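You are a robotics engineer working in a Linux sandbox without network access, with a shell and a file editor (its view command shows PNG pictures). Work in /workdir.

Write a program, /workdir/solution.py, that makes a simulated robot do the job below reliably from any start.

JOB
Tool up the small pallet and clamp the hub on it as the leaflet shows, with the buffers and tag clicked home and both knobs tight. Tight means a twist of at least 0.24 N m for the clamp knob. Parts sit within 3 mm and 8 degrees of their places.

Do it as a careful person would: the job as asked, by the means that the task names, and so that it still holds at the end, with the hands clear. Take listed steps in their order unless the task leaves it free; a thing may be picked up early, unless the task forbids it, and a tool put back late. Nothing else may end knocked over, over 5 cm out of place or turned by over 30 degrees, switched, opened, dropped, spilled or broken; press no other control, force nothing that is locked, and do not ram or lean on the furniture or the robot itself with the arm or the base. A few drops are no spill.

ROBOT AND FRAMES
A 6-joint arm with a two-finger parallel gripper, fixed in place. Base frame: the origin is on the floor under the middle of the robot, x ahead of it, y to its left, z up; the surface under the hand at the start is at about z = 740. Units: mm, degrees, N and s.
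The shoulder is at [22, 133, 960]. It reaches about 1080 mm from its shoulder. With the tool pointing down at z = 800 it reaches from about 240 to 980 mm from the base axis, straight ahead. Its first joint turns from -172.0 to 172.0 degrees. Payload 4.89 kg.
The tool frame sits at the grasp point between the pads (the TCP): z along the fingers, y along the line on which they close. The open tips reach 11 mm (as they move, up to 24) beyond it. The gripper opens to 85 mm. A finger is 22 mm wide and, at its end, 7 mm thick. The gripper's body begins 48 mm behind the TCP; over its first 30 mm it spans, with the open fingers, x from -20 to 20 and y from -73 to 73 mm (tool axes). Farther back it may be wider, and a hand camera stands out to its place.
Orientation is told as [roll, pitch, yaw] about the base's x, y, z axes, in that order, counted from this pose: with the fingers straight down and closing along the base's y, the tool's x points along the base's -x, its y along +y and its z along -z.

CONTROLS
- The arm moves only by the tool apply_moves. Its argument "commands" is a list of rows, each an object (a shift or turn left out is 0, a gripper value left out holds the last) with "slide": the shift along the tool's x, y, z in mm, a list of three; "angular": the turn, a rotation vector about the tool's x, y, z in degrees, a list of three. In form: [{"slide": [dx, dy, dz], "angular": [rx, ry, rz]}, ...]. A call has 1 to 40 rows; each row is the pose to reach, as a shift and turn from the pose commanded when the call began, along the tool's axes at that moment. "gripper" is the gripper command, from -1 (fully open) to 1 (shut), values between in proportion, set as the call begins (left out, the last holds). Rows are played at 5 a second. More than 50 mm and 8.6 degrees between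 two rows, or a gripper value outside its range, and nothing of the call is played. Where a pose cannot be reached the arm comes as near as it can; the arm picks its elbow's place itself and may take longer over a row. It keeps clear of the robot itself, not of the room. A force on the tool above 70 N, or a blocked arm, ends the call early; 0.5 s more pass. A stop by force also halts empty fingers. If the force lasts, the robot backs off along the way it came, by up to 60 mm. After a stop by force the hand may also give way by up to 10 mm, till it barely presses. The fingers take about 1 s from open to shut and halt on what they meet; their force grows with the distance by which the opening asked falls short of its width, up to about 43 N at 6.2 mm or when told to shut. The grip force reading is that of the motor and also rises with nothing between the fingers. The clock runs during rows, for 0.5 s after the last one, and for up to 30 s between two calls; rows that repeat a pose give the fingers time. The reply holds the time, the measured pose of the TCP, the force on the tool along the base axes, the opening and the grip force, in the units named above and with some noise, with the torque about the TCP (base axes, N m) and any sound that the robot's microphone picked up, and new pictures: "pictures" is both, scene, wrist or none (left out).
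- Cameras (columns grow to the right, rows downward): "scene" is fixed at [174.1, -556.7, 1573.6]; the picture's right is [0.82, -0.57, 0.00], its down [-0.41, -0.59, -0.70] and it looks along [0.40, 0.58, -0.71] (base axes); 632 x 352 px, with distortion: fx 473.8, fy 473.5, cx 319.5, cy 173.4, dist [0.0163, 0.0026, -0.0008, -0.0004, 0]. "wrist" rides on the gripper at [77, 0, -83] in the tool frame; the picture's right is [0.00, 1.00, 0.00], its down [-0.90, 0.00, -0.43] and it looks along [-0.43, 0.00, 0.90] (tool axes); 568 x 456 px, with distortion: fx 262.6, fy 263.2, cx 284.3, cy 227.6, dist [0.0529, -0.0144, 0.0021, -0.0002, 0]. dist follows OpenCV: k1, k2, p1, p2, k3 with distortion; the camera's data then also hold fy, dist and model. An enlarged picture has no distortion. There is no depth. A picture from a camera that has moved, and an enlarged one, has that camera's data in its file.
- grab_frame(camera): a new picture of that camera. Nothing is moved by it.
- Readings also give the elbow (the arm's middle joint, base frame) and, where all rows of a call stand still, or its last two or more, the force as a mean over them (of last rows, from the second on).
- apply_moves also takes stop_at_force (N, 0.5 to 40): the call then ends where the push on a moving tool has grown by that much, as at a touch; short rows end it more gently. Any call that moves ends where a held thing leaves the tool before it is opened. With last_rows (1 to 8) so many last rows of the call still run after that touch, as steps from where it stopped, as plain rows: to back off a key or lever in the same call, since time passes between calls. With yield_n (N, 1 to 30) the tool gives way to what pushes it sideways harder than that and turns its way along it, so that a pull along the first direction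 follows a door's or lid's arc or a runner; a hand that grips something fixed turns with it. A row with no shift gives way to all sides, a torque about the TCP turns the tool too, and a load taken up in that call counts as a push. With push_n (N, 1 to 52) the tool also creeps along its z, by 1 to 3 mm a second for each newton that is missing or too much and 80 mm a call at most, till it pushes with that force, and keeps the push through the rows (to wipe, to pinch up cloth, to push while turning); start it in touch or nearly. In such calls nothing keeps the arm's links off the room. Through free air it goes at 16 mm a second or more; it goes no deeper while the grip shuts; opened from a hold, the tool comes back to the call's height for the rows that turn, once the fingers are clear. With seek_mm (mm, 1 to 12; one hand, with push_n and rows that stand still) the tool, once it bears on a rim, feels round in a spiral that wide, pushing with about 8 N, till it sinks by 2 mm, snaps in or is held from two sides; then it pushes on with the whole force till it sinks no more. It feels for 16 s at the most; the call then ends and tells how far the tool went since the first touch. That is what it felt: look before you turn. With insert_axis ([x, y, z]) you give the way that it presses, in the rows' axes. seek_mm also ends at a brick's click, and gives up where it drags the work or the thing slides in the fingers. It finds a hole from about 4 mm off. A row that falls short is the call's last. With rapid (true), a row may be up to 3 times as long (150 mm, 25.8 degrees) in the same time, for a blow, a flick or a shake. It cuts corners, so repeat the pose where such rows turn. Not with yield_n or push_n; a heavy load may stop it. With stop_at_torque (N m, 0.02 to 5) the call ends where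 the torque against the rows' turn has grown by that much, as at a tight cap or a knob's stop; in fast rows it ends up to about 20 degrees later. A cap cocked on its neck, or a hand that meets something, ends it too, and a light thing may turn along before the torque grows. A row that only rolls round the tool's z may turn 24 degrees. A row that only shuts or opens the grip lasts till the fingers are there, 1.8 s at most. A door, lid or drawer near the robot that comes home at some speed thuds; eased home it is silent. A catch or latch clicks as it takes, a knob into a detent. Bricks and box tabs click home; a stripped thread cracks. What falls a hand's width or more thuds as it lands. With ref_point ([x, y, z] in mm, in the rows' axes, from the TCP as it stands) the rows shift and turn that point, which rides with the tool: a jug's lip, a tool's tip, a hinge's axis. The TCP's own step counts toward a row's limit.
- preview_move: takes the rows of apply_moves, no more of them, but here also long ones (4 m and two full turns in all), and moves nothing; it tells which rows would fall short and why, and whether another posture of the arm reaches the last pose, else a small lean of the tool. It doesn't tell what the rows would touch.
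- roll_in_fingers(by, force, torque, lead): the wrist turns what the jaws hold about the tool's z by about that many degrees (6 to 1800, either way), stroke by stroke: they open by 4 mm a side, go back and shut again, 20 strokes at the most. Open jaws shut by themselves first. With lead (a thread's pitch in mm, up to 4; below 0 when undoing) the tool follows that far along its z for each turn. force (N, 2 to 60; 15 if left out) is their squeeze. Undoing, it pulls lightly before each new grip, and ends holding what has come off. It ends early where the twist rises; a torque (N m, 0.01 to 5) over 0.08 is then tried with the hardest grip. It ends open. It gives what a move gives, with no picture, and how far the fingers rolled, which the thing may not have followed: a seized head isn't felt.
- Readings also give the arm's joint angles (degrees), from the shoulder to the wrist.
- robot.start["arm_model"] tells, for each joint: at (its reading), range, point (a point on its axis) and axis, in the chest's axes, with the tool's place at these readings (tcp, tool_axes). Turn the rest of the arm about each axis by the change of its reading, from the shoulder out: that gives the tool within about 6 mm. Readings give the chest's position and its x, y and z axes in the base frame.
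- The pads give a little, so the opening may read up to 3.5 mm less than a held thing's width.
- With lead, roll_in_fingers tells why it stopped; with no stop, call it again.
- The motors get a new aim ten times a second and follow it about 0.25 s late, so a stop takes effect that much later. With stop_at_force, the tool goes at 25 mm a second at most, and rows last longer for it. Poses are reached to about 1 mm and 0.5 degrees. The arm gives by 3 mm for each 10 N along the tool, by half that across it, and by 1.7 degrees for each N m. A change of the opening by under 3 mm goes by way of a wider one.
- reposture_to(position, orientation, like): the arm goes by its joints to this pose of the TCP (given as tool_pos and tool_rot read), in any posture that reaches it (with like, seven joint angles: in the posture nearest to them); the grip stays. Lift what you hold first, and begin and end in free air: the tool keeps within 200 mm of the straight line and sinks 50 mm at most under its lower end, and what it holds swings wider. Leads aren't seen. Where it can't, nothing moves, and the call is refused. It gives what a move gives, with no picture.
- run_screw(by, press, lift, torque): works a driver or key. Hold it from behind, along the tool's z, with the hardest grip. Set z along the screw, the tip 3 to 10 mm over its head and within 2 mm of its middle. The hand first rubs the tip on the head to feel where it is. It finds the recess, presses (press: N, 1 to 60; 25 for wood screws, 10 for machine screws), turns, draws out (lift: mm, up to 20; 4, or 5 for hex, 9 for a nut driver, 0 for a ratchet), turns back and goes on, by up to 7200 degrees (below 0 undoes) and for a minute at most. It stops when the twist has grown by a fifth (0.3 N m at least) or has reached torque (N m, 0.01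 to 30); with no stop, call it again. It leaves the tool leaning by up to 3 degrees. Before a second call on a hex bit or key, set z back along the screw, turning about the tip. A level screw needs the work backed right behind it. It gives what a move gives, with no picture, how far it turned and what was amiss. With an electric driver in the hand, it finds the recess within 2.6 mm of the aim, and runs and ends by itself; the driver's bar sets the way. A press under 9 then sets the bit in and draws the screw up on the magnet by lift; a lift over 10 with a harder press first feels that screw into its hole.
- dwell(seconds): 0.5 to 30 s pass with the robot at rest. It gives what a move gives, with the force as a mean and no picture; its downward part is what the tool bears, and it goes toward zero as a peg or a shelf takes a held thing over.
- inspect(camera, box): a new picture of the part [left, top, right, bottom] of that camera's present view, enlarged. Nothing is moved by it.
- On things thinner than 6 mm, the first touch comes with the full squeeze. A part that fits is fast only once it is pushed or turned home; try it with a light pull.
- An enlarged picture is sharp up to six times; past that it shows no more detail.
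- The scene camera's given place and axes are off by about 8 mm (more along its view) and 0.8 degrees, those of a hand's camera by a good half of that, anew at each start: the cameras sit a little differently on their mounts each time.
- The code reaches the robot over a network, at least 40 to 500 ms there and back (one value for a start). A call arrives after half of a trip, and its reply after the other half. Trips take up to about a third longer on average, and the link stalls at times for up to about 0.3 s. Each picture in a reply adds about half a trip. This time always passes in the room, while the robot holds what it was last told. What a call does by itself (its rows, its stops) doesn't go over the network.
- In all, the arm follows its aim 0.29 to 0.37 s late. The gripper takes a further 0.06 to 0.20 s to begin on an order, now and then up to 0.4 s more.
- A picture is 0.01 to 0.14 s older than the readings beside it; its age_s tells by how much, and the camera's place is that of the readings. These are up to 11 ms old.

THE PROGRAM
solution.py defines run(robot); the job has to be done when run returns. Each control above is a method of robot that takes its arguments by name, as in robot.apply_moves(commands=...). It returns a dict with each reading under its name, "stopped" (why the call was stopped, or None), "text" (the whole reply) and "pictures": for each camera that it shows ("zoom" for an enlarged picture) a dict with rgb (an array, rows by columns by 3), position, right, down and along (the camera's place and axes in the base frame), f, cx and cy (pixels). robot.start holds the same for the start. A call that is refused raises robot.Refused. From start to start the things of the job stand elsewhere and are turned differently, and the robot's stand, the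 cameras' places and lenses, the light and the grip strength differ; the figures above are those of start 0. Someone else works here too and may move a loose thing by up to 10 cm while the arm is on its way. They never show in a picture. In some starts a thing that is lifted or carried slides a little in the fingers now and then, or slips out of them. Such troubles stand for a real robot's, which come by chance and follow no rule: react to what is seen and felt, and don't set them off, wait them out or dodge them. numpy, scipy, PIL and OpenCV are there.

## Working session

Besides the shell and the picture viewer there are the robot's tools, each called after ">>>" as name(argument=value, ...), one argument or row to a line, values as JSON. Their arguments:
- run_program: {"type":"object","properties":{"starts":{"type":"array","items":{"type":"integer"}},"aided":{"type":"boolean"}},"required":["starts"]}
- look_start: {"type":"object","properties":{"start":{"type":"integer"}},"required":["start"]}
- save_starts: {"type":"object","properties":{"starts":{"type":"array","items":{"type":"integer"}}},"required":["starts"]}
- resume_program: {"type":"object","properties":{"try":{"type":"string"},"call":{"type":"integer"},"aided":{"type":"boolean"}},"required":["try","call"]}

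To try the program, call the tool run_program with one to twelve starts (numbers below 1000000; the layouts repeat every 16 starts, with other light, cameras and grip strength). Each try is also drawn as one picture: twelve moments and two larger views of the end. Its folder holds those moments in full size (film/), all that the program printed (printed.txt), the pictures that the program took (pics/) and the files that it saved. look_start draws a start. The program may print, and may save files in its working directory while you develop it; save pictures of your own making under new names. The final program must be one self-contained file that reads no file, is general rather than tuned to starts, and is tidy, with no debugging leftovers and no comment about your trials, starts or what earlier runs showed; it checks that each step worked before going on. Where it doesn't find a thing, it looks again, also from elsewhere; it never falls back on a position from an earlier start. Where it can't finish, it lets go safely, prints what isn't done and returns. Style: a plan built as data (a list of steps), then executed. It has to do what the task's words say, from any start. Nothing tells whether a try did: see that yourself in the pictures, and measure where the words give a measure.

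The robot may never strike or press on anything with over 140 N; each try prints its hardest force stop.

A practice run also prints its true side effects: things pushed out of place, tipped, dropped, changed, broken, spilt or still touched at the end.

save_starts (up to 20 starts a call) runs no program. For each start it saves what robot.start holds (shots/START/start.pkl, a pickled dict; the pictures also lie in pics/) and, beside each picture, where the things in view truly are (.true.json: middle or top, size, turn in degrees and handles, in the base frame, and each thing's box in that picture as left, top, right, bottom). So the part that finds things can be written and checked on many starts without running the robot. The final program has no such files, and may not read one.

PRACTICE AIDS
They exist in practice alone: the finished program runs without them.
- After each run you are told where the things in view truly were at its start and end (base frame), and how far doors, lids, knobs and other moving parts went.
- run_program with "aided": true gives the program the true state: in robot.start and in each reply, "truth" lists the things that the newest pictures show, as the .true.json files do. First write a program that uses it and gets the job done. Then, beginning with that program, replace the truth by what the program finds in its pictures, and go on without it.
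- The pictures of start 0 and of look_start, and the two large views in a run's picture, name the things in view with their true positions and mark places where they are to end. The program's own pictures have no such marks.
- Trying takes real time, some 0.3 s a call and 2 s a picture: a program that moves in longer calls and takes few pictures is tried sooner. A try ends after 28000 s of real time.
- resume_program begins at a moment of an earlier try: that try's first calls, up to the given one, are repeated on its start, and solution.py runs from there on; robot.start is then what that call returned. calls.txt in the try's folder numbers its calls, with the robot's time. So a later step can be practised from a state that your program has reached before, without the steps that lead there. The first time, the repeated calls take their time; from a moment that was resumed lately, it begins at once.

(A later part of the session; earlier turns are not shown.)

>>> run_program(
  starts=[816051,400000,400017,400034,400051,400068],
)

```text
start 816051: the program ran to its end; ended at 1419 s after 532 calls; force stops 0; side effects: none; picture: runs/061_start816051/film.png
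truly, at the start (base frame, mm): small pallet middle [578.0, 498.0, 773.0], turned -45.0 degrees; rest pad middle [543.0, 717.0, 752.0], turned -59.0 degrees; rest pad middle [370.0, 572.0, 752.0], turned 113.0 degrees; rest pad middle [232.0, 648.0, 752.0], turned -62.0 degrees; centre pin middle [289.0, 857.0, 763.0], turned 150.0 degrees; index pin middle [306.0, 409.0, 758.0], turned -2.0 degrees; heel post middle [756.0, 414.0, 762.0], turned 107.0 degrees; strap clamp middle [427.0, 425.0, 746.0], turned 172.0 degrees; heel post middle [730.0, 174.0, 762.0], turned 138.0 degrees; strap clamp middle [985.0, 310.0, 746.0], turned -39.0 degrees; flanged hub middle [405.0, 851.0, 756.0], turned -44.0 degrees; corner buffer middle [686.0, 558.0, 753.0], turned -92.0 degrees; corner buffer middle [866.0, 152.0, 753.0], turned -50.0 degrees; corner buffer middle [537.0, 186.0, 753.0], turned 48.0 degrees; corner buffer middle [909.0, 413.0, 753.0], turned 51.0 degrees; data tag middle [583.0, 316.0, 750.0], turned 4.0 degrees
truly, at the end (base frame, mm): small pallet middle [578.0, 497.0, 773.0], turned -45.0 degrees; centre pin middle [578.0, 497.0, 769.0], turned 114.0 degrees; index pin middle [553.0, 472.0, 764.0], turned -6.0 degrees; heel post middle [510.0, 564.0, 768.0], turned -148.0 degrees; strap clamp middle [628.0, 447.0, 789.0], turned -44.0 degrees; heel post middle [646.0, 429.0, 768.0], turned 103.0 degrees; strap clamp middle [527.0, 546.0, 789.0], turned 136.0 degrees; flanged hub middle [578.0, 496.0, 787.0], turned -45.0 degrees; corner buffer middle [454.0, 524.0, 760.0], turned 22.0 degrees; corner buffer middle [605.0, 374.0, 760.0], turned -115.0 degrees; corner buffer middle [701.0, 470.0, 760.0], turned 33.0 degrees; corner buffer middle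 [550.0, 620.0, 760.0], turned 116.0 degrees; data tag middle [491.0, 490.0, 759.0], turned 19.0 degrees; clamp knob middle [532.0, 542.0, 808.0], turned 67.0 degrees; clamp knob middle [623.0, 452.0, 808.0], turned -48.0 degrees; buffer board middle [771.0, 290.0, 749.0], turned -45.0 degrees
Setback: a move ended early (stopped in row 19: the held thing left the tool; the commanded pose is now the measured one).
The clamp knob at (-64, 0) took a twist of 0.43 N m.
The clamp knob at (64, 0) took a twist of 0.41 N m.
The pallet is tooled up, and the hub is clamped.

start 400000: the program ran to its end; ended at 1382 s after 482 calls; force stops 0; side effects: none; picture: runs/061_start400000/film.png
truly, at the start (base frame, mm): small pallet middle [660.0, 50.0, 773.0], turned -90.0 degrees; rest pad middle [542.0, 339.0, 752.0], turned -15.0 degrees; rest pad middle [726.0, 433.0, 752.0], turned -16.0 degrees; rest pad middle [651.0, 212.0, 752.0], turned 65.0 degrees; centre pin middle [462.0, 347.0, 763.0], turned 121.0 degrees; index pin middle [619.0, 480.0, 758.0], turned 41.0 degrees; heel post middle [740.0, -328.0, 762.0], turned 27.0 degrees; strap clamp middle [477.0, 156.0, 746.0], turned -38.0 degrees; heel post middle [705.0, -133.0, 762.0], turned 60.0 degrees; strap clamp middle [635.0, -116.0, 746.0], turned 7.0 degrees; flanged hub middle [781.0, 346.0, 756.0], turned -86.0 degrees; corner buffer middle [542.0, -95.0, 753.0], turned 65.0 degrees; corner buffer middle [815.0, -316.0, 753.0], turned -98.0 degrees; corner buffer middle [507.0, -179.0, 753.0], turned -40.0 degrees; corner buffer middle [814.0, -247.0, 753.0], turned -20.0 degrees; data tag middle [464.0, -74.0, 750.0], turned -127.0 degrees
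truly, at the end (base frame, mm): small pallet middle [659.0, 50.0, 773.0], turned -90.0 degrees; rest pad middle [640.0, 19.0, 758.0], turned -5.0 degrees; centre pin middle [659.0, 50.0, 769.0], turned 82.0 degrees; index pin middle [624.0, 50.0, 764.0], turned 1.0 degrees; heel post middle [658.0, -46.0, 768.0], turned 5.0 degrees; strap clamp middle [658.0, 121.0, 789.0], turned 90.0 degrees; heel post middle [659.0, 146.0, 768.0], turned 159.0 degrees; strap clamp middle [659.0, -22.0, 789.0], turned -90.0 degrees; flanged hub middle [659.0, 50.0, 787.0], turned -91.0 degrees; corner buffer middle [727.0, 156.0, 760.0], turned 115.0 degrees; corner buffer middle [591.0, -56.0, 760.0], turned -158.0 degrees; corner buffer middle [727.0, -56.0, 760.0], turned -61.0 degrees; corner buffer middle [591.0, 156.0, 760.0], turned 121.0 degrees; data tag middle [593.0, 106.0, 759.0], turned -97.0 degrees; clamp knob middle [659.0, -14.0, 808.0], turned 65.0 degrees; clamp knob middle [659.0, 114.0, 808.0], turned -134.0 degrees
The clamp knob at (-64, 0) took a twist of 0.40 N m.
The clamp knob at (64, 0) took a twist of 0.41 N m.
The pallet is tooled up, and the hub is clamped.

start 400017: the program ran to its end; ended at 1188 s after 481 calls; force stops 0; side effects: none; picture: runs/061_start400017/film.png
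truly, at the start (base frame, mm): small pallet middle [665.0, 150.0, 773.0], turned -87.0 degrees; rest pad middle [526.0, 219.0, 752.0], turned 92.0 degrees; rest pad middle [550.0, 527.0, 752.0], turned 24.0 degrees; rest pad middle [637.0, 307.0, 752.0], turned -121.0 degrees; centre pin middle [826.0, 537.0, 763.0], turned -83.0 degrees; heel post middle [532.0, 89.0, 762.0], turned -58.0 degrees; strap clamp middle [422.0, 428.0, 746.0], turned -16.0 degrees; heel post middle [792.0, -242.0, 762.0], turned 93.0 degrees; strap clamp middle [465.0, -137.0, 746.0], turned -151.0 degrees; flanged hub middle [766.0, 399.0, 756.0], turned -87.0 degrees; corner buffer middle [633.0, -323.0, 753.0], turned -101.0 degrees; corner buffer middle [505.0, 31.0, 753.0], turned 19.0 degrees; corner buffer middle [565.0, -221.0, 753.0], turned 87.0 degrees; corner buffer middle [812.0, -126.0, 753.0], turned -118.0 degrees; data tag middle [746.0, -31.0, 750.0], turned -22.0 degrees; clamp knob middle [473.0, 181.0, 753.0], turned 21.0 degrees
truly, at the end (base frame, mm): small pallet middle [665.0, 149.0, 773.0], turned -87.0 degrees; centre pin middle [666.0, 149.0, 769.0], turned -110.0 degrees; index pin middle [630.0, 147.0, 764.0], turned 122.0 degrees; heel post middle [661.0, 245.0, 768.0], turned 35.0 degrees; strap clamp middle [669.0, 79.0, 789.0], turned -87.0 degrees; heel post middle [671.0, 54.0, 768.0], turned 46.0 degrees; strap clamp middle [662.0, 220.0, 789.0], turned 93.0 degrees; flanged hub middle [665.0, 150.0, 787.0], turned -87.0 degrees; corner buffer middle [739.0, 47.0, 760.0], turned -78.0 degrees; corner buffer middle [603.0, 40.0, 760.0], turned -88.0 degrees; corner buffer middle [728.0, 259.0, 760.0], turned 140.0 degrees; corner buffer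 middle [592.0, 252.0, 760.0], turned -4.0 degrees; data tag middle [596.0, 202.0, 759.0], turned 1.0 degrees; clamp knob middle [662.0, 213.0, 808.0], turned 53.0 degrees; clamp knob middle [669.0, 86.0, 808.0], turned 1.0 degrees; buffer board middle [650.0, -140.0, 749.0], turned -90.0 degrees
The clamp knob at (-64, 0) took a twist of 0.44 N m.
The clamp knob at (64, 0) took a twist of 0.41 N m.
The pallet is tooled up, and the hub is clamped.

start 400034: the program ran to its end; ended at 1151 s after 492 calls; force stops 0; side effects: none; picture: runs/061_start400034/film.png
truly, at the start (base frame, mm): small pallet middle [478.0, 186.0, 773.0], turned 171.0 degrees; rest pad middle [559.0, 358.0, 752.0], turned 101.0 degrees; rest pad middle [481.0, 326.0, 752.0], turned 134.0 degrees; rest pad middle [785.0, 299.0, 752.0], turned 11.0 degrees; centre pin middle [544.0, 614.0, 763.0], turned -44.0 degrees; index pin middle [648.0, 654.0, 758.0], turned -110.0 degrees; heel post middle [766.0, 206.0, 762.0], turned -16.0 degrees; strap clamp middle [503.0, 531.0, 746.0], turned -51.0 degrees; heel post middle [481.0, 15.0, 762.0], turned 174.0 degrees; strap clamp middle [683.0, 245.0, 746.0], turned 14.0 degrees; flanged hub middle [781.0, 536.0, 756.0], turned -91.0 degrees; corner buffer middle [763.0, 158.0, 753.0], turned 83.0 degrees; corner buffer middle [571.0, -52.0, 753.0], turned -81.0 degrees; corner buffer middle [600.0, -196.0, 753.0], turned 50.0 degrees; corner buffer middle [768.0, 60.0, 753.0], turned -3.0 degrees; data tag middle [704.0, 73.0, 750.0], turned -92.0 degrees
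truly, at the end (base frame, mm): small pallet middle [477.0, 184.0, 773.0], turned 171.0 degrees; rest pad middle [471.0, 149.0, 758.0], turned 31.0 degrees; centre pin middle [477.0, 184.0, 769.0], turned -32.0 degrees; index pin middle [482.0, 219.0, 764.0], turned -139.0 degrees; heel post middle [383.0, 199.0, 768.0], turned 131.0 degrees; strap clamp middle [407.0, 195.0, 789.0], turned 171.0 degrees; heel post middle [572.0, 170.0, 768.0], turned -165.0 degrees; strap clamp middle [547.0, 173.0, 789.0], turned -9.0 degrees; flanged hub middle [477.0, 183.0, 787.0], turned -99.0 degrees; corner buffer middle [571.0, 101.0, 760.0], turned 15.0 degrees; corner buffer middle [362.0, 134.0, 760.0], turned 143.0 degrees; corner buffer middle [593.0, 235.0, 760.0], turned 90.0 degrees; corner buffer middle [383.0, 268.0, 760.0], turned 98.0 degrees; data tag middle [543.0, 241.0, 759.0], turned -51.0 degrees; clamp knob middle [414.0, 194.0, 808.0], turned 102.0 degrees; clamp knob middle [540.0, 174.0, 808.0], turned 69.0 degrees
Setback: a move ended early (stopped in row 11: the held thing left the tool; the commanded pose is now the measured one).
The clamp knob at (-64, 0) took a twist of 0.44 N m.
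The clamp knob at (64, 0) took a twist of 0.44 N m.
The pallet is tooled up, and the hub is clamped.

start 400051: the program ran to its end; ended at 1236 s after 512 calls; force stops 0; side effects: none; picture: runs/061_start400051/film.png
truly, at the start (base frame, mm): small pallet middle [578.0, 498.0, 773.0], turned -45.0 degrees; rest pad middle [543.0, 717.0, 752.0], turned -59.0 degrees; rest pad middle [370.0, 572.0, 752.0], turned 113.0 degrees; rest pad middle [232.0, 648.0, 752.0], turned -62.0 degrees; centre pin middle [289.0, 857.0, 763.0], turned 150.0 degrees; index pin middle [306.0, 409.0, 758.0], turned -2.0 degrees; heel post middle [756.0, 414.0, 762.0], turned 107.0 degrees; strap clamp middle [427.0, 425.0, 746.0], turned 172.0 degrees; heel post middle [730.0, 174.0, 762.0], turned 138.0 degrees; strap clamp middle [985.0, 310.0, 746.0], turned -39.0 degrees; flanged hub middle [405.0, 851.0, 756.0], turned -44.0 degrees; corner buffer middle [686.0, 558.0, 753.0], turned -92.0 degrees; corner buffer middle [866.0, 152.0, 753.0], turned -50.0 degrees; corner buffer middle [537.0, 186.0, 753.0], turned 48.0 degrees; corner buffer middle [909.0, 413.0, 753.0], turned 51.0 degrees; data tag middle [583.0, 316.0, 750.0], turned 4.0 degrees
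truly, at the end (base frame, mm): small pallet middle [578.0, 500.0, 773.0], turned -46.0 degrees; rest pad middle [587.0, 465.0, 758.0], turned -135.0 degrees; centre pin middle [578.0, 501.0, 769.0], turned 114.0 degrees; index pin middle [553.0, 476.0, 764.0], turned 3.0 degrees; heel post middle [511.0, 569.0, 768.0], turned -149.0 degrees; strap clamp middle [628.0, 450.0, 789.0], turned -45.0 degrees; heel post middle [645.0, 431.0, 768.0], turned 102.0 degrees; strap clamp middle [529.0, 552.0, 789.0], turned 135.0 degrees; flanged hub middle [578.0, 500.0, 787.0], turned -46.0 degrees; corner buffer middle [603.0, 377.0, 760.0], turned -178.0 degrees; corner buffer middle [455.0, 529.0, 760.0], turned 134.0 degrees; corner buffer middle [701.0, 472.0, 760.0], turned 21.0 degrees; corner buffer middle [553.0, 624.0, 760.0], turned 115.0 degrees; data tag middle [492.0, 494.0, 759.0], turned 28.0 degrees; clamp knob middle [533.0, 546.0, 808.0], turned 61.0 degrees; clamp knob middle [623.0, 455.0, 808.0], turned -42.0 degrees
Setback: the corner buffer was not where it had been seen.
The clamp knob at (-64, 0) took a twist of 0.45 N m.
The clamp knob at (64, 0) took a twist of 0.41 N m.
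The pallet is tooled up, and the hub is clamped.

start 400068: the program ran to its end; ended at 1621 s after 704 calls; force stops 0; side effects: none; picture: runs/061_start400068/film.png
truly, at the start (base frame, mm): small pallet middle [559.0, 252.0, 773.0], turned -80.0 degrees; rest pad middle [547.0, 636.0, 752.0], turned 120.0 degrees; rest pad middle [638.0, 438.0, 752.0], turned -11.0 degrees; rest pad middle [534.0, 581.0, 752.0], turned -170.0 degrees; centre pin middle [686.0, 670.0, 763.0], turned -42.0 degrees; index pin middle [707.0, 280.0, 758.0], turned -110.0 degrees; heel post middle [708.0, 224.0, 762.0], turned 36.0 degrees; strap clamp middle [533.0, 471.0, 746.0], turned -15.0 degrees; heel post middle [811.0, -77.0, 762.0], turned 12.0 degrees; strap clamp middle [524.0, -104.0, 746.0], turned 12.0 degrees; flanged hub middle [764.0, 585.0, 756.0], turned -89.0 degrees; corner buffer middle [809.0, -27.0, 753.0], turned -6.0 degrees; corner buffer middle [774.0, 74.0, 753.0], turned -35.0 degrees; corner buffer middle [710.0, 143.0, 753.0], turned 101.0 degrees; corner buffer middle [462.0, 68.0, 753.0], turned -98.0 degrees; data tag middle [608.0, -192.0, 750.0], turned -151.0 degrees
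truly, at the end (base frame, mm): small pallet middle [558.0, 253.0, 773.0], turned -80.0 degrees; rest pad middle [547.0, 636.0, 752.0], turned 120.0 degrees; rest pad middle [638.0, 438.0, 752.0], turned -11.0 degrees; rest pad middle [534.0, 581.0, 752.0], turned -170.0 degrees; centre pin middle [686.0, 670.0, 763.0], turned -42.0 degrees; heel post middle [708.0, 224.0, 762.0], turned 36.0 degrees; strap clamp middle [533.0, 471.0, 746.0], turned -15.0 degrees; heel post middle [811.0, -77.0, 762.0], turned 12.0 degrees; strap clamp middle [524.0, -104.0, 746.0], turned 12.0 degrees; flanged hub middle [764.0, 585.0, 756.0], turned -89.0 degrees; corner buffer middle [816.0, 118.0, 753.0], turned 52.0 degrees; corner buffer middle [473.0, 346.0, 760.0], turned 76.0 degrees; corner buffer middle [643.0, 160.0, 760.0], turned 51.0 degrees; corner buffer middle [509.0, 137.0, 760.0], turned 172.0 degrees; data tag middle [608.0, -192.0, 750.0], turned -151.0 degrees; clamp knob middle [766.0, 247.0, 753.0], turned 134.0 degrees
Setback: a move ended early (stopped in row 11: the held thing left the tool; the commanded pose is now the measured one).
Setback: the corner buffer was not where it had been seen.
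Setback: no corner buffer was in sight.
Setback: the corner buffer does not sit in its place.
Setback: the corner buffer was not where it had been seen.
Setback: no corner buffer was in sight.
Setback: the corner buffer was not where it had been seen.
Setback: the corner buffer was not where it had been seen.
Setback: no corner buffer was in sight.
Setback: the corner buffer does not sit in its place.
Setback: the corner buffer was not where it had been seen.
Setback: no corner buffer was in sight.
Setback: the corner buffer was not where it had been seen.
Setback: no corner buffer was in sight.
Setback: the corner buffer was not where it had been seen.
Setback: the corner buffer was not where it had been seen.
Setback: the corner buffer was not where it had been seen.
Setback: the corner buffer was not where it had been seen.
Setback: no corner buffer was in sight.
Setback: the corner buffer does not sit in its place.
Setback: the corner buffer was not where it had been seen.
Setback: no corner buffer was in sight.
Setback: the corner buffer was not where it had been seen.
Setback: no corner buffer was in sight.
Setback: the corner buffer was not where it had been seen.
Not done: click the corner buffer at (-106, 68) on the pallet.
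Not done: click the data tag at (-56, -66) on the pallet.
Not done: set the index pin at (0, -35) on the pallet.
Not done: set the centre pin at (0, 0) on the pallet.
Not done: set the rest pad at (0, 36) on the pallet.
Not done: set the rest pad at (-31.18, -18) on the pallet.
Not done: set the rest pad at (31.18, -18) on the pallet.
Not done: set the heel post at (-96, 0) on the pallet.
Not done: set the heel post at (96, 0) on the pallet.
Not done: set the flanged hub at (0, 0) on the pallet.
Not done: set the strap clamp at (-71, 0) on the pallet.
Not done: set the strap clamp at (71, 0) on the pallet.
Not done: screw the clamp knob at (-64, 0) on the pallet.
Not done: screw the clamp knob at (64, 0) on the pallet.
Not done: tighten the clamp knob at (-64, 0) on the pallet.
Not done: tighten the clamp knob at (64, 0) on the pallet.
```

View /workdir/runs/061_start400068/film.png

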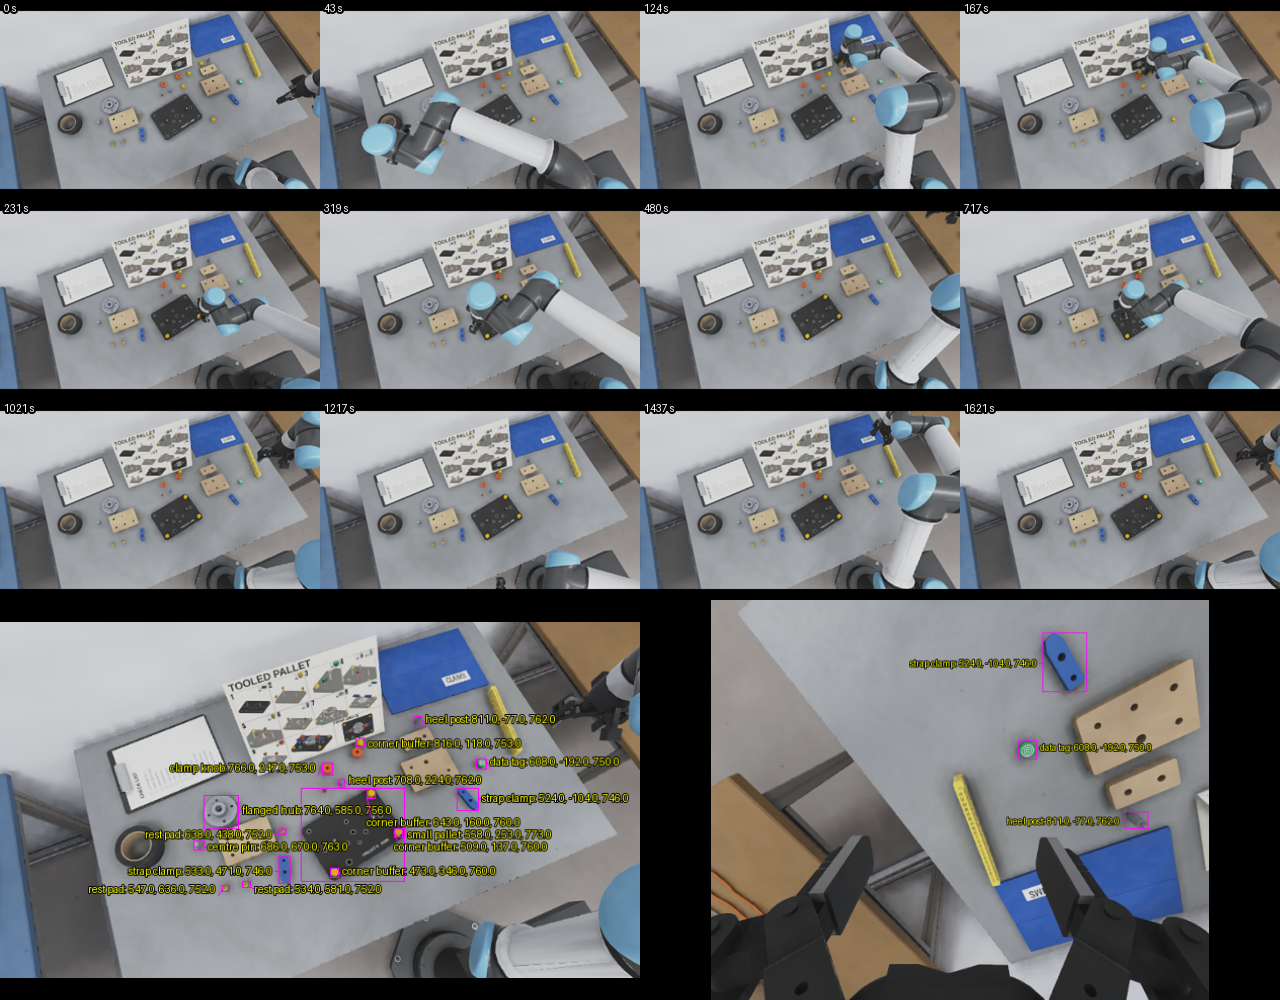

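```bash
cd /workdir && cat src/40_bench.py && cat /tmp/list.py /tmp/sheet.py && cat dev/replay.py
```

```text
# ---------------------------------------------------------------- the bench

def hand_balls(opening):
    """Balls (x, y, z, radius) in the tool frame that cover the gripper and its camera."""
    half, tip = opening / 2, finger_reach(opening)
    balls = [(0, y, -68, 21) for y in (-50, -25, 0, 25, 50)]
    balls += [(0, 0, -100, 42), (0, 0, -130, 42), (83, 0, -96, 31), (55, 0, -115, 24)]
    for side in (-1, 1):
        balls += [(x, side * (half + 3.5), tip - back, 3.5)
                  for x in (-8, -4, 0, 4, 8) for back in (3.5, 8, 14, 20, 27, 34)]
        for x in (-4, 4):
            balls += [(x, side * (half + 9), tip - back, 5) for back in (13, 20, 27, 34)]
            balls += [(x, side * (half + 13), tip - 47, 12)]
            balls += [(x, side * y, z, 15)
                      for y, z in np.linspace((half + 22, tip - 56), (55, -64), 3)]
    return np.array(balls, float)


@dataclass(eq=False)
class Sighting:
    part: Part
    frame: np.ndarray
    score: float

    @property
    def middle(self):
        return carry(self.frame, self.part.shape.middle)


class Bench:
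    """What is known of the table: where things are, and how to move among them."""

    def __init__(self, robot, parts):
        self.arm = Arm(robot)
        self.wanted = list(parts)
        self.lens = robot.start["pictures"]["wrist"]
        self.mount, self.tint = np.zeros(7), np.ones(3)
        self.camera_in_tool = inverse(self.arm.tool) @ View(self.lens, self.mount, self.tint).given
        scene = robot.start["pictures"]["scene"]
        self.centre = (scene["position"]
                       + scene["along"] * (TABLE_Z - scene["position"][2]) / scene["along"][2])
        self.table, self.scans = TABLE_Z, 0
        self.pallet = self.leaflet = None
        self.assembly = list(BARE_PALLET)
        self.clutter = self.boards = self.occupied = np.zeros((0, 3))
        self.loose, self.dismissed = [], []
        self.held = None  # a Sighting in the tool frame

    def on_table(self, point):
        return np.r_[point[:2], self.table]

    def picture(self, box_):
        reply = self.arm.robot.inspect(camera="wrist", box=[int(round(edge)) for edge in box_])
        view = View(reply["pictures"]["zoom"], self.mount, self.tint)
        view.tool = view.given @ inverse(self.camera_in_tool)
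        view.screens = finger_model(view.tool, self.arm.opening)
        return view

    def look(self, point, radius):
        """An enlarged picture of what lies within radius of the point."""
        height, width = self.lens["rgb"].shape[:2]
        camera = self.arm.tool @ self.camera_in_tool @ pose(self.mount[:3], turn(*self.mount[3:6]))
        local = carry(inverse(camera), point)
        middle = [self.lens["cx"], self.lens["cy"]] + self.lens["f"] * local[:2] / local[2]
        half = np.clip(self.lens["f"] * radius / local[2], height / 12, height / 2.1)
        half = np.array([half * width / height, half])
        middle = np.clip(middle, half, [width, height] - half)
        return self.picture([*(middle - half), *(middle + half)])

    def look_wide(self):
        """Two overlapping pictures that cover the camera's view beyond the fingertips."""
        height, width = self.lens["rgb"].shape[:2]
        return [self.picture([left * width, 0.09 * height, (left + 0.53) * width, 0.62 * height])
                for left in (0, 0.47)]

    def fixtures(self):
        placed = [(self.assembly, self.pallet), (LEAFLET, self.leaflet)]
        return [(shape, frame @ place) for model, frame in placed if frame is not None
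                for shape, place in model]

    def obstacles(self, without=None):
        points = [self.clutter, [(0, 0, 0)]]
        points += [carry(other.frame, other.part.shape.skin)
                   for other in self.loose if other is not without]
        if self.pallet is not None:
            points += [carry(self.pallet @ place, shape.skin) for shape, place in self.assembly]
        if self.leaflet is not None:
            points.append(carry(self.leaflet, LEAFLET_FACE))
        return cKDTree(np.vstack(points), balanced_tree=False, compact_nodes=False)

    def clearance(self, tool, balls, obstacles, enough=20.0):
        """The gap that the arm and these balls on the tool leave; -inf out of reach."""
        posture = self.arm.posture(tool)
        if posture is None:
            return -np.inf
        balls = np.vstack([np.c_[carry(tool, balls[:, :3]), balls[:, 3]], posture[1]])
        bulky = balls[:, 3] > 6
        gaps = [enough, np.min(balls[bulky, 2] - balls[bulky, 3]) - self.table]
        for group in (balls[bulky], balls[~bulky]):
            centres, radii = group[:, :3], group[:, 3]
            distances = obstacles.query(centres, distance_upper_bound=enough + radii.max())[0]
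            gaps.append(np.min(distances - radii))
        return min(gaps)

    def moving_balls(self):
        balls = hand_balls(self.arm.opening)
        if self.held:
            points = carry(self.held.frame, self.held.part.shape.skin)
            points = points[::max(1, len(points) // 150)]
            balls = np.vstack([balls, np.c_[points, np.ones(len(points))]])
        return balls

    def waypoint(self, tool, z, radius):
        """The pose raised to z and drawn in to radius, or as far as the arm's reach demands."""
        at = tool[:3, 3]
        for drawn in np.arange(min(radius, self.arm.radius(at)), 300, -10):
            result = pose(self.arm.around(drawn, self.arm.bearing(at), max(z, at[2])), tool[:3, :3])
            if self.arm.posture(result):
                return result
        return tool

    def way_out(self, tool, balls, obstacles):
        """The end of the clearest straight way from this pose into the open."""
        def merit(way):
            gaps = [self.clearance(shifted(tool, share * way), balls, obstacles, 80.0)
                    for share in np.linspace(0.1, 1, 10)]
            return 10 * min(*gaps, 15) + gaps[-1]

        return shifted(tool, max((140 * spoke + rise * UP for spoke in compass(12)
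                                  for rise in (10, 50, 120)), key=merit))

    def routes(self, goal, balls, obstacles):
        """Lists of stops that lead to the goal: straight, ever higher, and by a way out first."""
        start = self.arm.aim
        for leave, enter in ((False, False), (True, False), (False, True), (True, True)):
            first = self.way_out(start, balls, obstacles) if leave else start
            last = self.way_out(goal, balls, obstacles) if enter else goal
            for height, radius in product((0, 110, 150, 200, 270, 340), (np.inf, 800, 650)):
                z = max(height + self.table, min(first[2, 3], last[2, 3]))
                up = [self.waypoint(first, z, np.inf), self.waypoint(first, z, radius)]
                down = [self.waypoint(last, z, radius), self.waypoint(last, z, np.inf)]
                yield [start, first, *up, *down, last, goal]

    def travel(self, goal):
        """Goes to the goal by the first route that is well clear, or else by the clearest."""
        arm, balls, obstacles = self.arm, self.moving_balls(), self.obstacles()
        ends = [(self.clearance(end, balls, obstacles), end[:2, 3]) for end in (arm.aim, goal)]
        if ends[1][0] < 0:
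            raise Setback("the place is out of reach")

        def shortfall(tool):
            wanted = min(15.0, *(max(gap, -10) - 1.5 + 0.2 * length(tool[:2, 3] - at)
                                 for gap, at in ends))
            return (wanted - self.clearance(tool, balls, obstacles)) / max(wanted, 3)

        least, chosen = 0.8, None
        for stops in self.routes(goal, balls, obstacles):
            path = [tool for a, b in zip(stops, stops[1:]) if not np.allclose(a, b)
                    for tool in arm.sweep(a, b)] or [goal]
            if all(shortfall(tool) < least for tool in path):
                least, chosen = max(map(shortfall, path)), path
            if least <= 0:
                break
        if chosen is None:
            raise Setback("no clear route was found")
        arm.go(chosen)

    def visit(self, choices):
        """Goes to the first of these poses that is in reach and well clear; tells if one was."""
        balls, obstacles = self.moving_balls(), self.obstacles()
        goal = next((tool for tool in choices if self.clearance(tool, balls, obstacles) > 15), None)
        if goal is not None:
            self.travel(goal)
        return goal is not None

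    def viewpoints(self, point, offsets, rotations=()):
        """Tool poses that have the point at one of these places in the tool frame."""
        bearing = self.arm.bearing(point)
        spares = [tool_rotation(bearing + spin, tilt) for spin, tilt in
                  ((0, 0), (60, 0), (-60, 0), (150, 0), (-160, 0), (0, 15), (0, 30), (0, 42))]
        return [pose(point - rotation @ offset, rotation)
                for group in (rotations, spares) for offset in offsets for rotation in group]

    def scan(self):
        """Pictures of the whole table from three arcs round the base, from new places each time."""
        arm, views = self.arm, []
        spread, inward = [(1.0, 0), (0.75, 60), (1.2, 25)][self.scans % 3]
        self.scans += 1
        arm.grip(85)
        middle = arm.bearing(self.centre)
        for radius, tilt, turns in ((440, 0, (-42, 0, 42)), (640, 0, (48, 16, -16, -48)),
                                    (830, 11, (-50, -30, -10, 10, 30, 50))):
            for bearing in middle + spread * np.array(turns):
                if self.visit([pose(arm.around(radius - inward, bearing, TABLE_Z + 315),
                                    tool_rotation(bearing, tilt))]):
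                    views += self.look_wide()
        return views

    def scan_near(self, point):
        """Pictures of the surroundings of the point, from several sides."""
        views = []
        if not self.held:
            self.arm.grip(85)
        for ahead, aside in ((-70, -80), (-70, 80), (50, 0)):
            if self.visit(self.viewpoints(point, [(ahead, aside, 290), (ahead, aside, 230)])):
                views += self.look_wide()
        if not views:
            raise Setback("the place cannot be seen")
        return views

    def calibrate_camera(self):
        views, deck = [], carry(self.pallet, DECK * UP)
        for spin, tilt, offset in ((0, 0, (40, 90, 170)), (0, 0, (40, -90, 170)),
                                   (-100, 15, (20, 0, 190)), (0, -15, (30, 0, 150)),
                                   (80, 0, (20, 0, 230)), (150, 0, (10, 0, 170))):
            rotation = tool_rotation(self.arm.bearing(deck) + spin, tilt)
            tool = pose(deck - rotation @ offset, rotation)
            if self.visit([tool, shifted(tool, 70 * UP)]):
                views.append(self.look(deck, 140))
        if len(views) < 4:
            raise Setback("the pallet cannot be seen from enough sides")
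        mount, pallet, misfit = calibrate(views, self.pallet)
        if misfit > 0.6:
            raise Setback("the camera could not be calibrated on the pallet")
        self.mount, self.table = mount, pallet[2, 3]
        self.pallet = orient_pallet([view.remount(mount) for view in views], self.assembly,
                                    pose(pallet[:3, 3], turn(z=heading(pallet[:3, 0]))))[1]

    def centre_camera(self):
        """Refines the calibration, so that the held part shows midway between the fingers.

        The camera is swung about a point at the distance from which it was calibrated.
        """
        pivot = pose(180 * UP)
        _, aside, depth = carry(inverse(pivot) @ self.held.frame, self.held.part.waist * UP)
        angle = np.degrees(np.clip(0.7 * aside, -0.6, 0.6) / depth)
        swing = pivot @ pose(rot=turn(x=angle)) @ inverse(pivot)
        mount = (inverse(self.camera_in_tool) @ swing @ self.camera_in_tool
                 @ pose(self.mount[:3], turn(*self.mount[3:6])))
        self.mount = np.r_[mount[:3, 3], rotvec(mount), self.mount[6]]
        self.held.frame[1, 3] -= np.radians(angle) * depth

    def map_clutter(self, views):
        """Marks what is large and not of the table's colour as an obstacle."""
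        def patches(masks, height, width):
            points = grid(self.on_table(self.centre) + height * UP, 750, 3.0)
            found = np.uint8(blend(views, masks, points)[0] > 0.6)
            brush = cv2.getStructuringElement(cv2.MORPH_ELLIPSE, (width // 3,) * 2)
            _, labels, stats, _ = cv2.connectedComponentsWithStats(
                cv2.morphologyEx(found, cv2.MORPH_OPEN, brush))
            points = points[(labels > 0) & (stats[labels, cv2.CC_STAT_AREA] * 9 > 2600)]
            return points[self.off_pallet(points) > 0.5 * height]

        wood = [view.colour("wood") for view in views]
        black = [np.float32(view.shade() < 0.5) for view in views]
        self.boards, tops = patches(wood, 18, 15), patches(black, 50, 15)
        dark = tops[blend(views, map(np.maximum, wood, black), tops - 40 * UP)[0] > 0.6]
        flat = patches([view.colour("blue") for view in views], 4, 45)
        self.clutter = np.vstack([flat, self.boards, self.boards - 7 * UP, self.boards - 14 * UP]
                                 + [dark - drop * UP for drop in range(0, 50, 10)])

    def is_bare(self, points):
        """Which points lie within the stretch of table on which things have been seen."""
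        hull = ConvexHull(self.occupied[:, :2]).equations
        return (points[:, :2] @ hull[:, :2].T + hull[:, 2]).max(1) < 0

    def off_pallet(self, points):
        return beyond_plate(carry(inverse(self.pallet), points))

    def floors(self, point):
        """The heights at which something may rest here: on the table, or on or in a plate."""
        off_hole = min(length(carry(inverse(self.pallet), point)[:2] - hole) for hole, _ in RINGS)
        off_board = np.min(length(self.boards[:, :2] - point[:2]), initial=np.inf)
        heights = [(0, self.off_pallet(point) > -10), (DECK, self.off_pallet(point) < 8),
                   (DECK - 9, off_hole < 12), (18, off_board < 8), (8.5, off_board < 8)]
        return [self.table + height for height, possible in heights if possible]

    def take_stock(self, views, centre, reach, fallen=None):
        """Renews the list of loose parts round about centre; the fallen kind may lie in any way."""
        views = [view.behind(self.fixtures()[1:]) for view in views]
        centre = self.on_table(centre)
        found = [old for old in self.loose if np.abs(old.middle - centre)[:2].max() > reach - 10
                 or len(nearest_views(views, old.middle, 2)) < 2
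                 or not (is_upright(old.frame) or old.part is fallen)]
        for part in dict.fromkeys(self.wanted):
            rests = part.rests if part is fallen else [pose()]
            for score, frame in detect(views, part, centre, reach, rests, self.floors):
                new = Sighting(part, frame, score)
                doubts = sum(old.part is part and length(old.middle - new.middle) < 25
                             for old in self.dismissed)
                new.score -= 0.12 * doubts
                if new.score > 0.58 and not self.is_fitted(new):
                    found.append(new)
        self.loose = []
        for new in sorted(found, key=lambda sighting: -sighting.score):
            if self.lacks(new.part) and all(
                    length(new.middle - other.middle) > 0.45 * (new.part.width + other.part.width)
                    for other in self.loose):
                self.loose.append(new)

    def is_fitted(self, sighting):
        """Whether the sighting takes up the room of a stud, or of a part that is in its place."""
        own = inverse(self.pallet) @ sighting.frame
        return any(shape.holds(carry(inverse(place) @ own, sighting.part.shape.middle))
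                   or sighting.part.shape.holds(carry(inverse(own) @ place, shape.skin), 2.5).any()
                   for shape, place in self.assembly[1:])

    def lacks(self, part, score=0.0):
        """Whether fewer parts of the kind have been seen, at that score, than are still wanted."""
        return (sum(seen.part is part and seen.score > score for seen in self.loose)
                < self.wanted.count(part))

    def search_round(self, point, part):
        self.take_stock(self.scan_near(self.on_table(point)), point, 240, fallen=part)

    def survey(self, fallen=None):
        """Looks over the whole table, and calibrates the camera if that is still to do."""
        views = self.scan()
        if self.leaflet is None or not self.mount.any():
            pixels = np.vstack([view.rgb[::8, ::8].reshape(-1, 3) for view in views]) + 1.0
            self.tint = np.median(pixels / pixels.mean(1, keepdims=True), 0)
            for view in views:
                view.tint = self.tint
            score, pallet = find_pallet(views, self.assembly, self.on_table(self.centre), 600,
                                        rises=range(-24, 25, 8))
            if score < 0.18:
                raise Setback("the pallet was not found")
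            self.pallet, self.centre = pallet, self.on_table(pallet[:3, 3])
            self.leaflet = find_leaflet(views, self.centre, self.arm.bearing(self.centre))[1]
            self.calibrate_camera()
            for view in views:
                view.remount(self.mount)
            self.leaflet = find_leaflet(views, self.centre, self.arm.bearing(self.centre))[1]
        self.map_clutter([view.behind(self.fixtures()[1:]) for view in views])
        self.loose = []
        self.take_stock(views, self.centre, 750, fallen)
        self.occupied = np.vstack([self.occupied, carry(self.pallet, PLATE.hull)]
                                  + [seen.middle for seen in self.loose if seen.score > 0.8])

    def past_held(self, view):
        """The view, with the part in the hand as a screen."""
        held = self.held
        return view.behind([(held.part.shape, view.tool @ held.frame)]) if held else view

    def track_pallet(self, views):
        """Renews the pallet's pose; if it is not where it was, finds it again and gives way."""
        views = [self.past_held(view) for view in views]
        frame = match(views[-1:], self.assembly, self.pallet, 8, 1.0, 900)[1]
        frame = fit(views, self.assembly, frame, (3, 3, 0.7, 0, 0, 2), (3, 1.5, 0.8, 0.4, 0.4))[1]
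        if min(match([view], self.assembly, frame, 1, 1.0, 900)[0] for view in views) > 0.4:
            self.pallet = frame
            return
        centre = self.on_table(self.pallet[:3, 3])
        views = [self.past_held(view) for view in self.scan_near(centre)]
        score, frame = find_pallet(views, self.assembly, centre, 350)
        if score > 0.35:
            self.pallet = frame
        raise Setback("the pallet was not where it had been")


import glob, json, numpy as np, sys, os
from PIL import Image, ImageDraw
sys.path.insert(0,'.')
from solution import *
cam=pose((77,0,-83),Rotation.from_matrix(np.c_[[0,1,0],[-0.903,0,-0.429],[-0.429,0,0.903]]).as_matrix())
r=sys.argv[1]; a,b=map(int,sys.argv[2:4]); last=None; out=[]
for f in sorted(glob.glob(f'runs/{r}/pics/*zoom.png')):
    n=int(os.path.basename(f)[:3])
    if not a<=n<=b: continue
    j=json.load(open(f[:-4]+'.json')); j['rgb']=np.zeros((456,568,3),np.uint8)
    t=View(j,np.zeros(7),np.ones(3)).given@inverse(cam)
    if last is not None and length((t-last)[:3,3])<1: out[-1]+='+'; continue
    last=t
    out.append(f"{n}:{t[0,3]:.0f},{t[1,3]:.0f},{t[2,3]:.0f}/t{180-lean(t):.0f}")
print('  '.join(out))
import sys
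from PIL import Image, ImageDraw
r=sys.argv[1]; cols=int(sys.argv[2]); W=int(sys.argv[3]); H=W*4//5; ns=list(map(int,sys.argv[4:]))
m=Image.new('RGB',(W*cols,H*((len(ns)+cols-1)//cols)))
for i,n in enumerate(ns):
    im=Image.open(f'runs/{r}/pics/{n:03d}_zoom.png'); im.thumbnail((W,H)); ImageDraw.Draw(im).text((4,4),f'#{n}',fill=(255,0,255)); m.paste(im,(i%cols*W,i//cols*H))
m.save('pics/m.png')
# rebuilds a Bench from the pictures of a run without hooks
exec(open('/workdir/dev/lib.py').read())
import os
class FakeRobot:
    def __init__(s,start): s.start=start
def replay(r):
    d=rundir(r); n=int(d.split('start')[-1])
    start=pickle.load(open(f'/workdir/shots/{n if os.path.exists(f"/workdir/shots/{n}") else n%16}/start.pkl','rb'))
    b=Bench(FakeRobot(start),[s.part for s in PLAN if s.action!='tighten'])
    fs={int(os.path.basename(f).split('_')[0]):f for f in glob.glob(d+'/pics/*zoom.png')}
    def view(k,op=85):
        v=View(load(fs[k]),b.mount,b.tint); v.tool=v.given@inverse(b.camera_in_tool); v.screens=finger_model(v.tool,op); return v
    ks=sorted(fs); m=0
    while length(view(ks[m+1]).eye-view(ks[m]).eye)<2: m+=2
    b.scan=lambda:[view(k) for k in ks[:m]]
    it=iter(ks[m:m+6]); b.travel=lambda c:True; b.look=lambda *a:view(next(it))
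    b.survey()
    del b.scan,b.travel,b.look
    view.keys=ks
    return b,view
def call_of(r,view,k):
    ins=[int(l.split()[0]) for l in open(rundir(r)+'/calls.txt') if 'inspect' in l]
    return ins[view.keys.index(k)]
def save_state(r,call,f,i):
    ids={id(f.arm.robot):'robot'}
    for k,v in list(globals().items()):
        if isinstance(v,Part) and k.isupper(): ids[id(v)]=k; ids[id(v.shape)]=k+'.shape'
        elif isinstance(v,Shape) and k.isupper(): ids[id(v)]=k
    class P(pickle.Pickler):
        def persistent_id(s,o):
            if isinstance(o,type) and o.__name__ in('Fitter','Bench','Arm','Sighting','View','Grip'): return 'cls:'+o.__name__
            if isinstance(o,np.ndarray) and o.ndim==3 and o.dtype==np.uint8: return 'img:%d,%d'%o.shape[:2]
            return ids.get(id(o))
    b=io.BytesIO(); P(b).dump((f,i,call)); open(rundir(r)+f'/state_{call}.bin','wb').write(zlib.compress(b.getvalue()))
```

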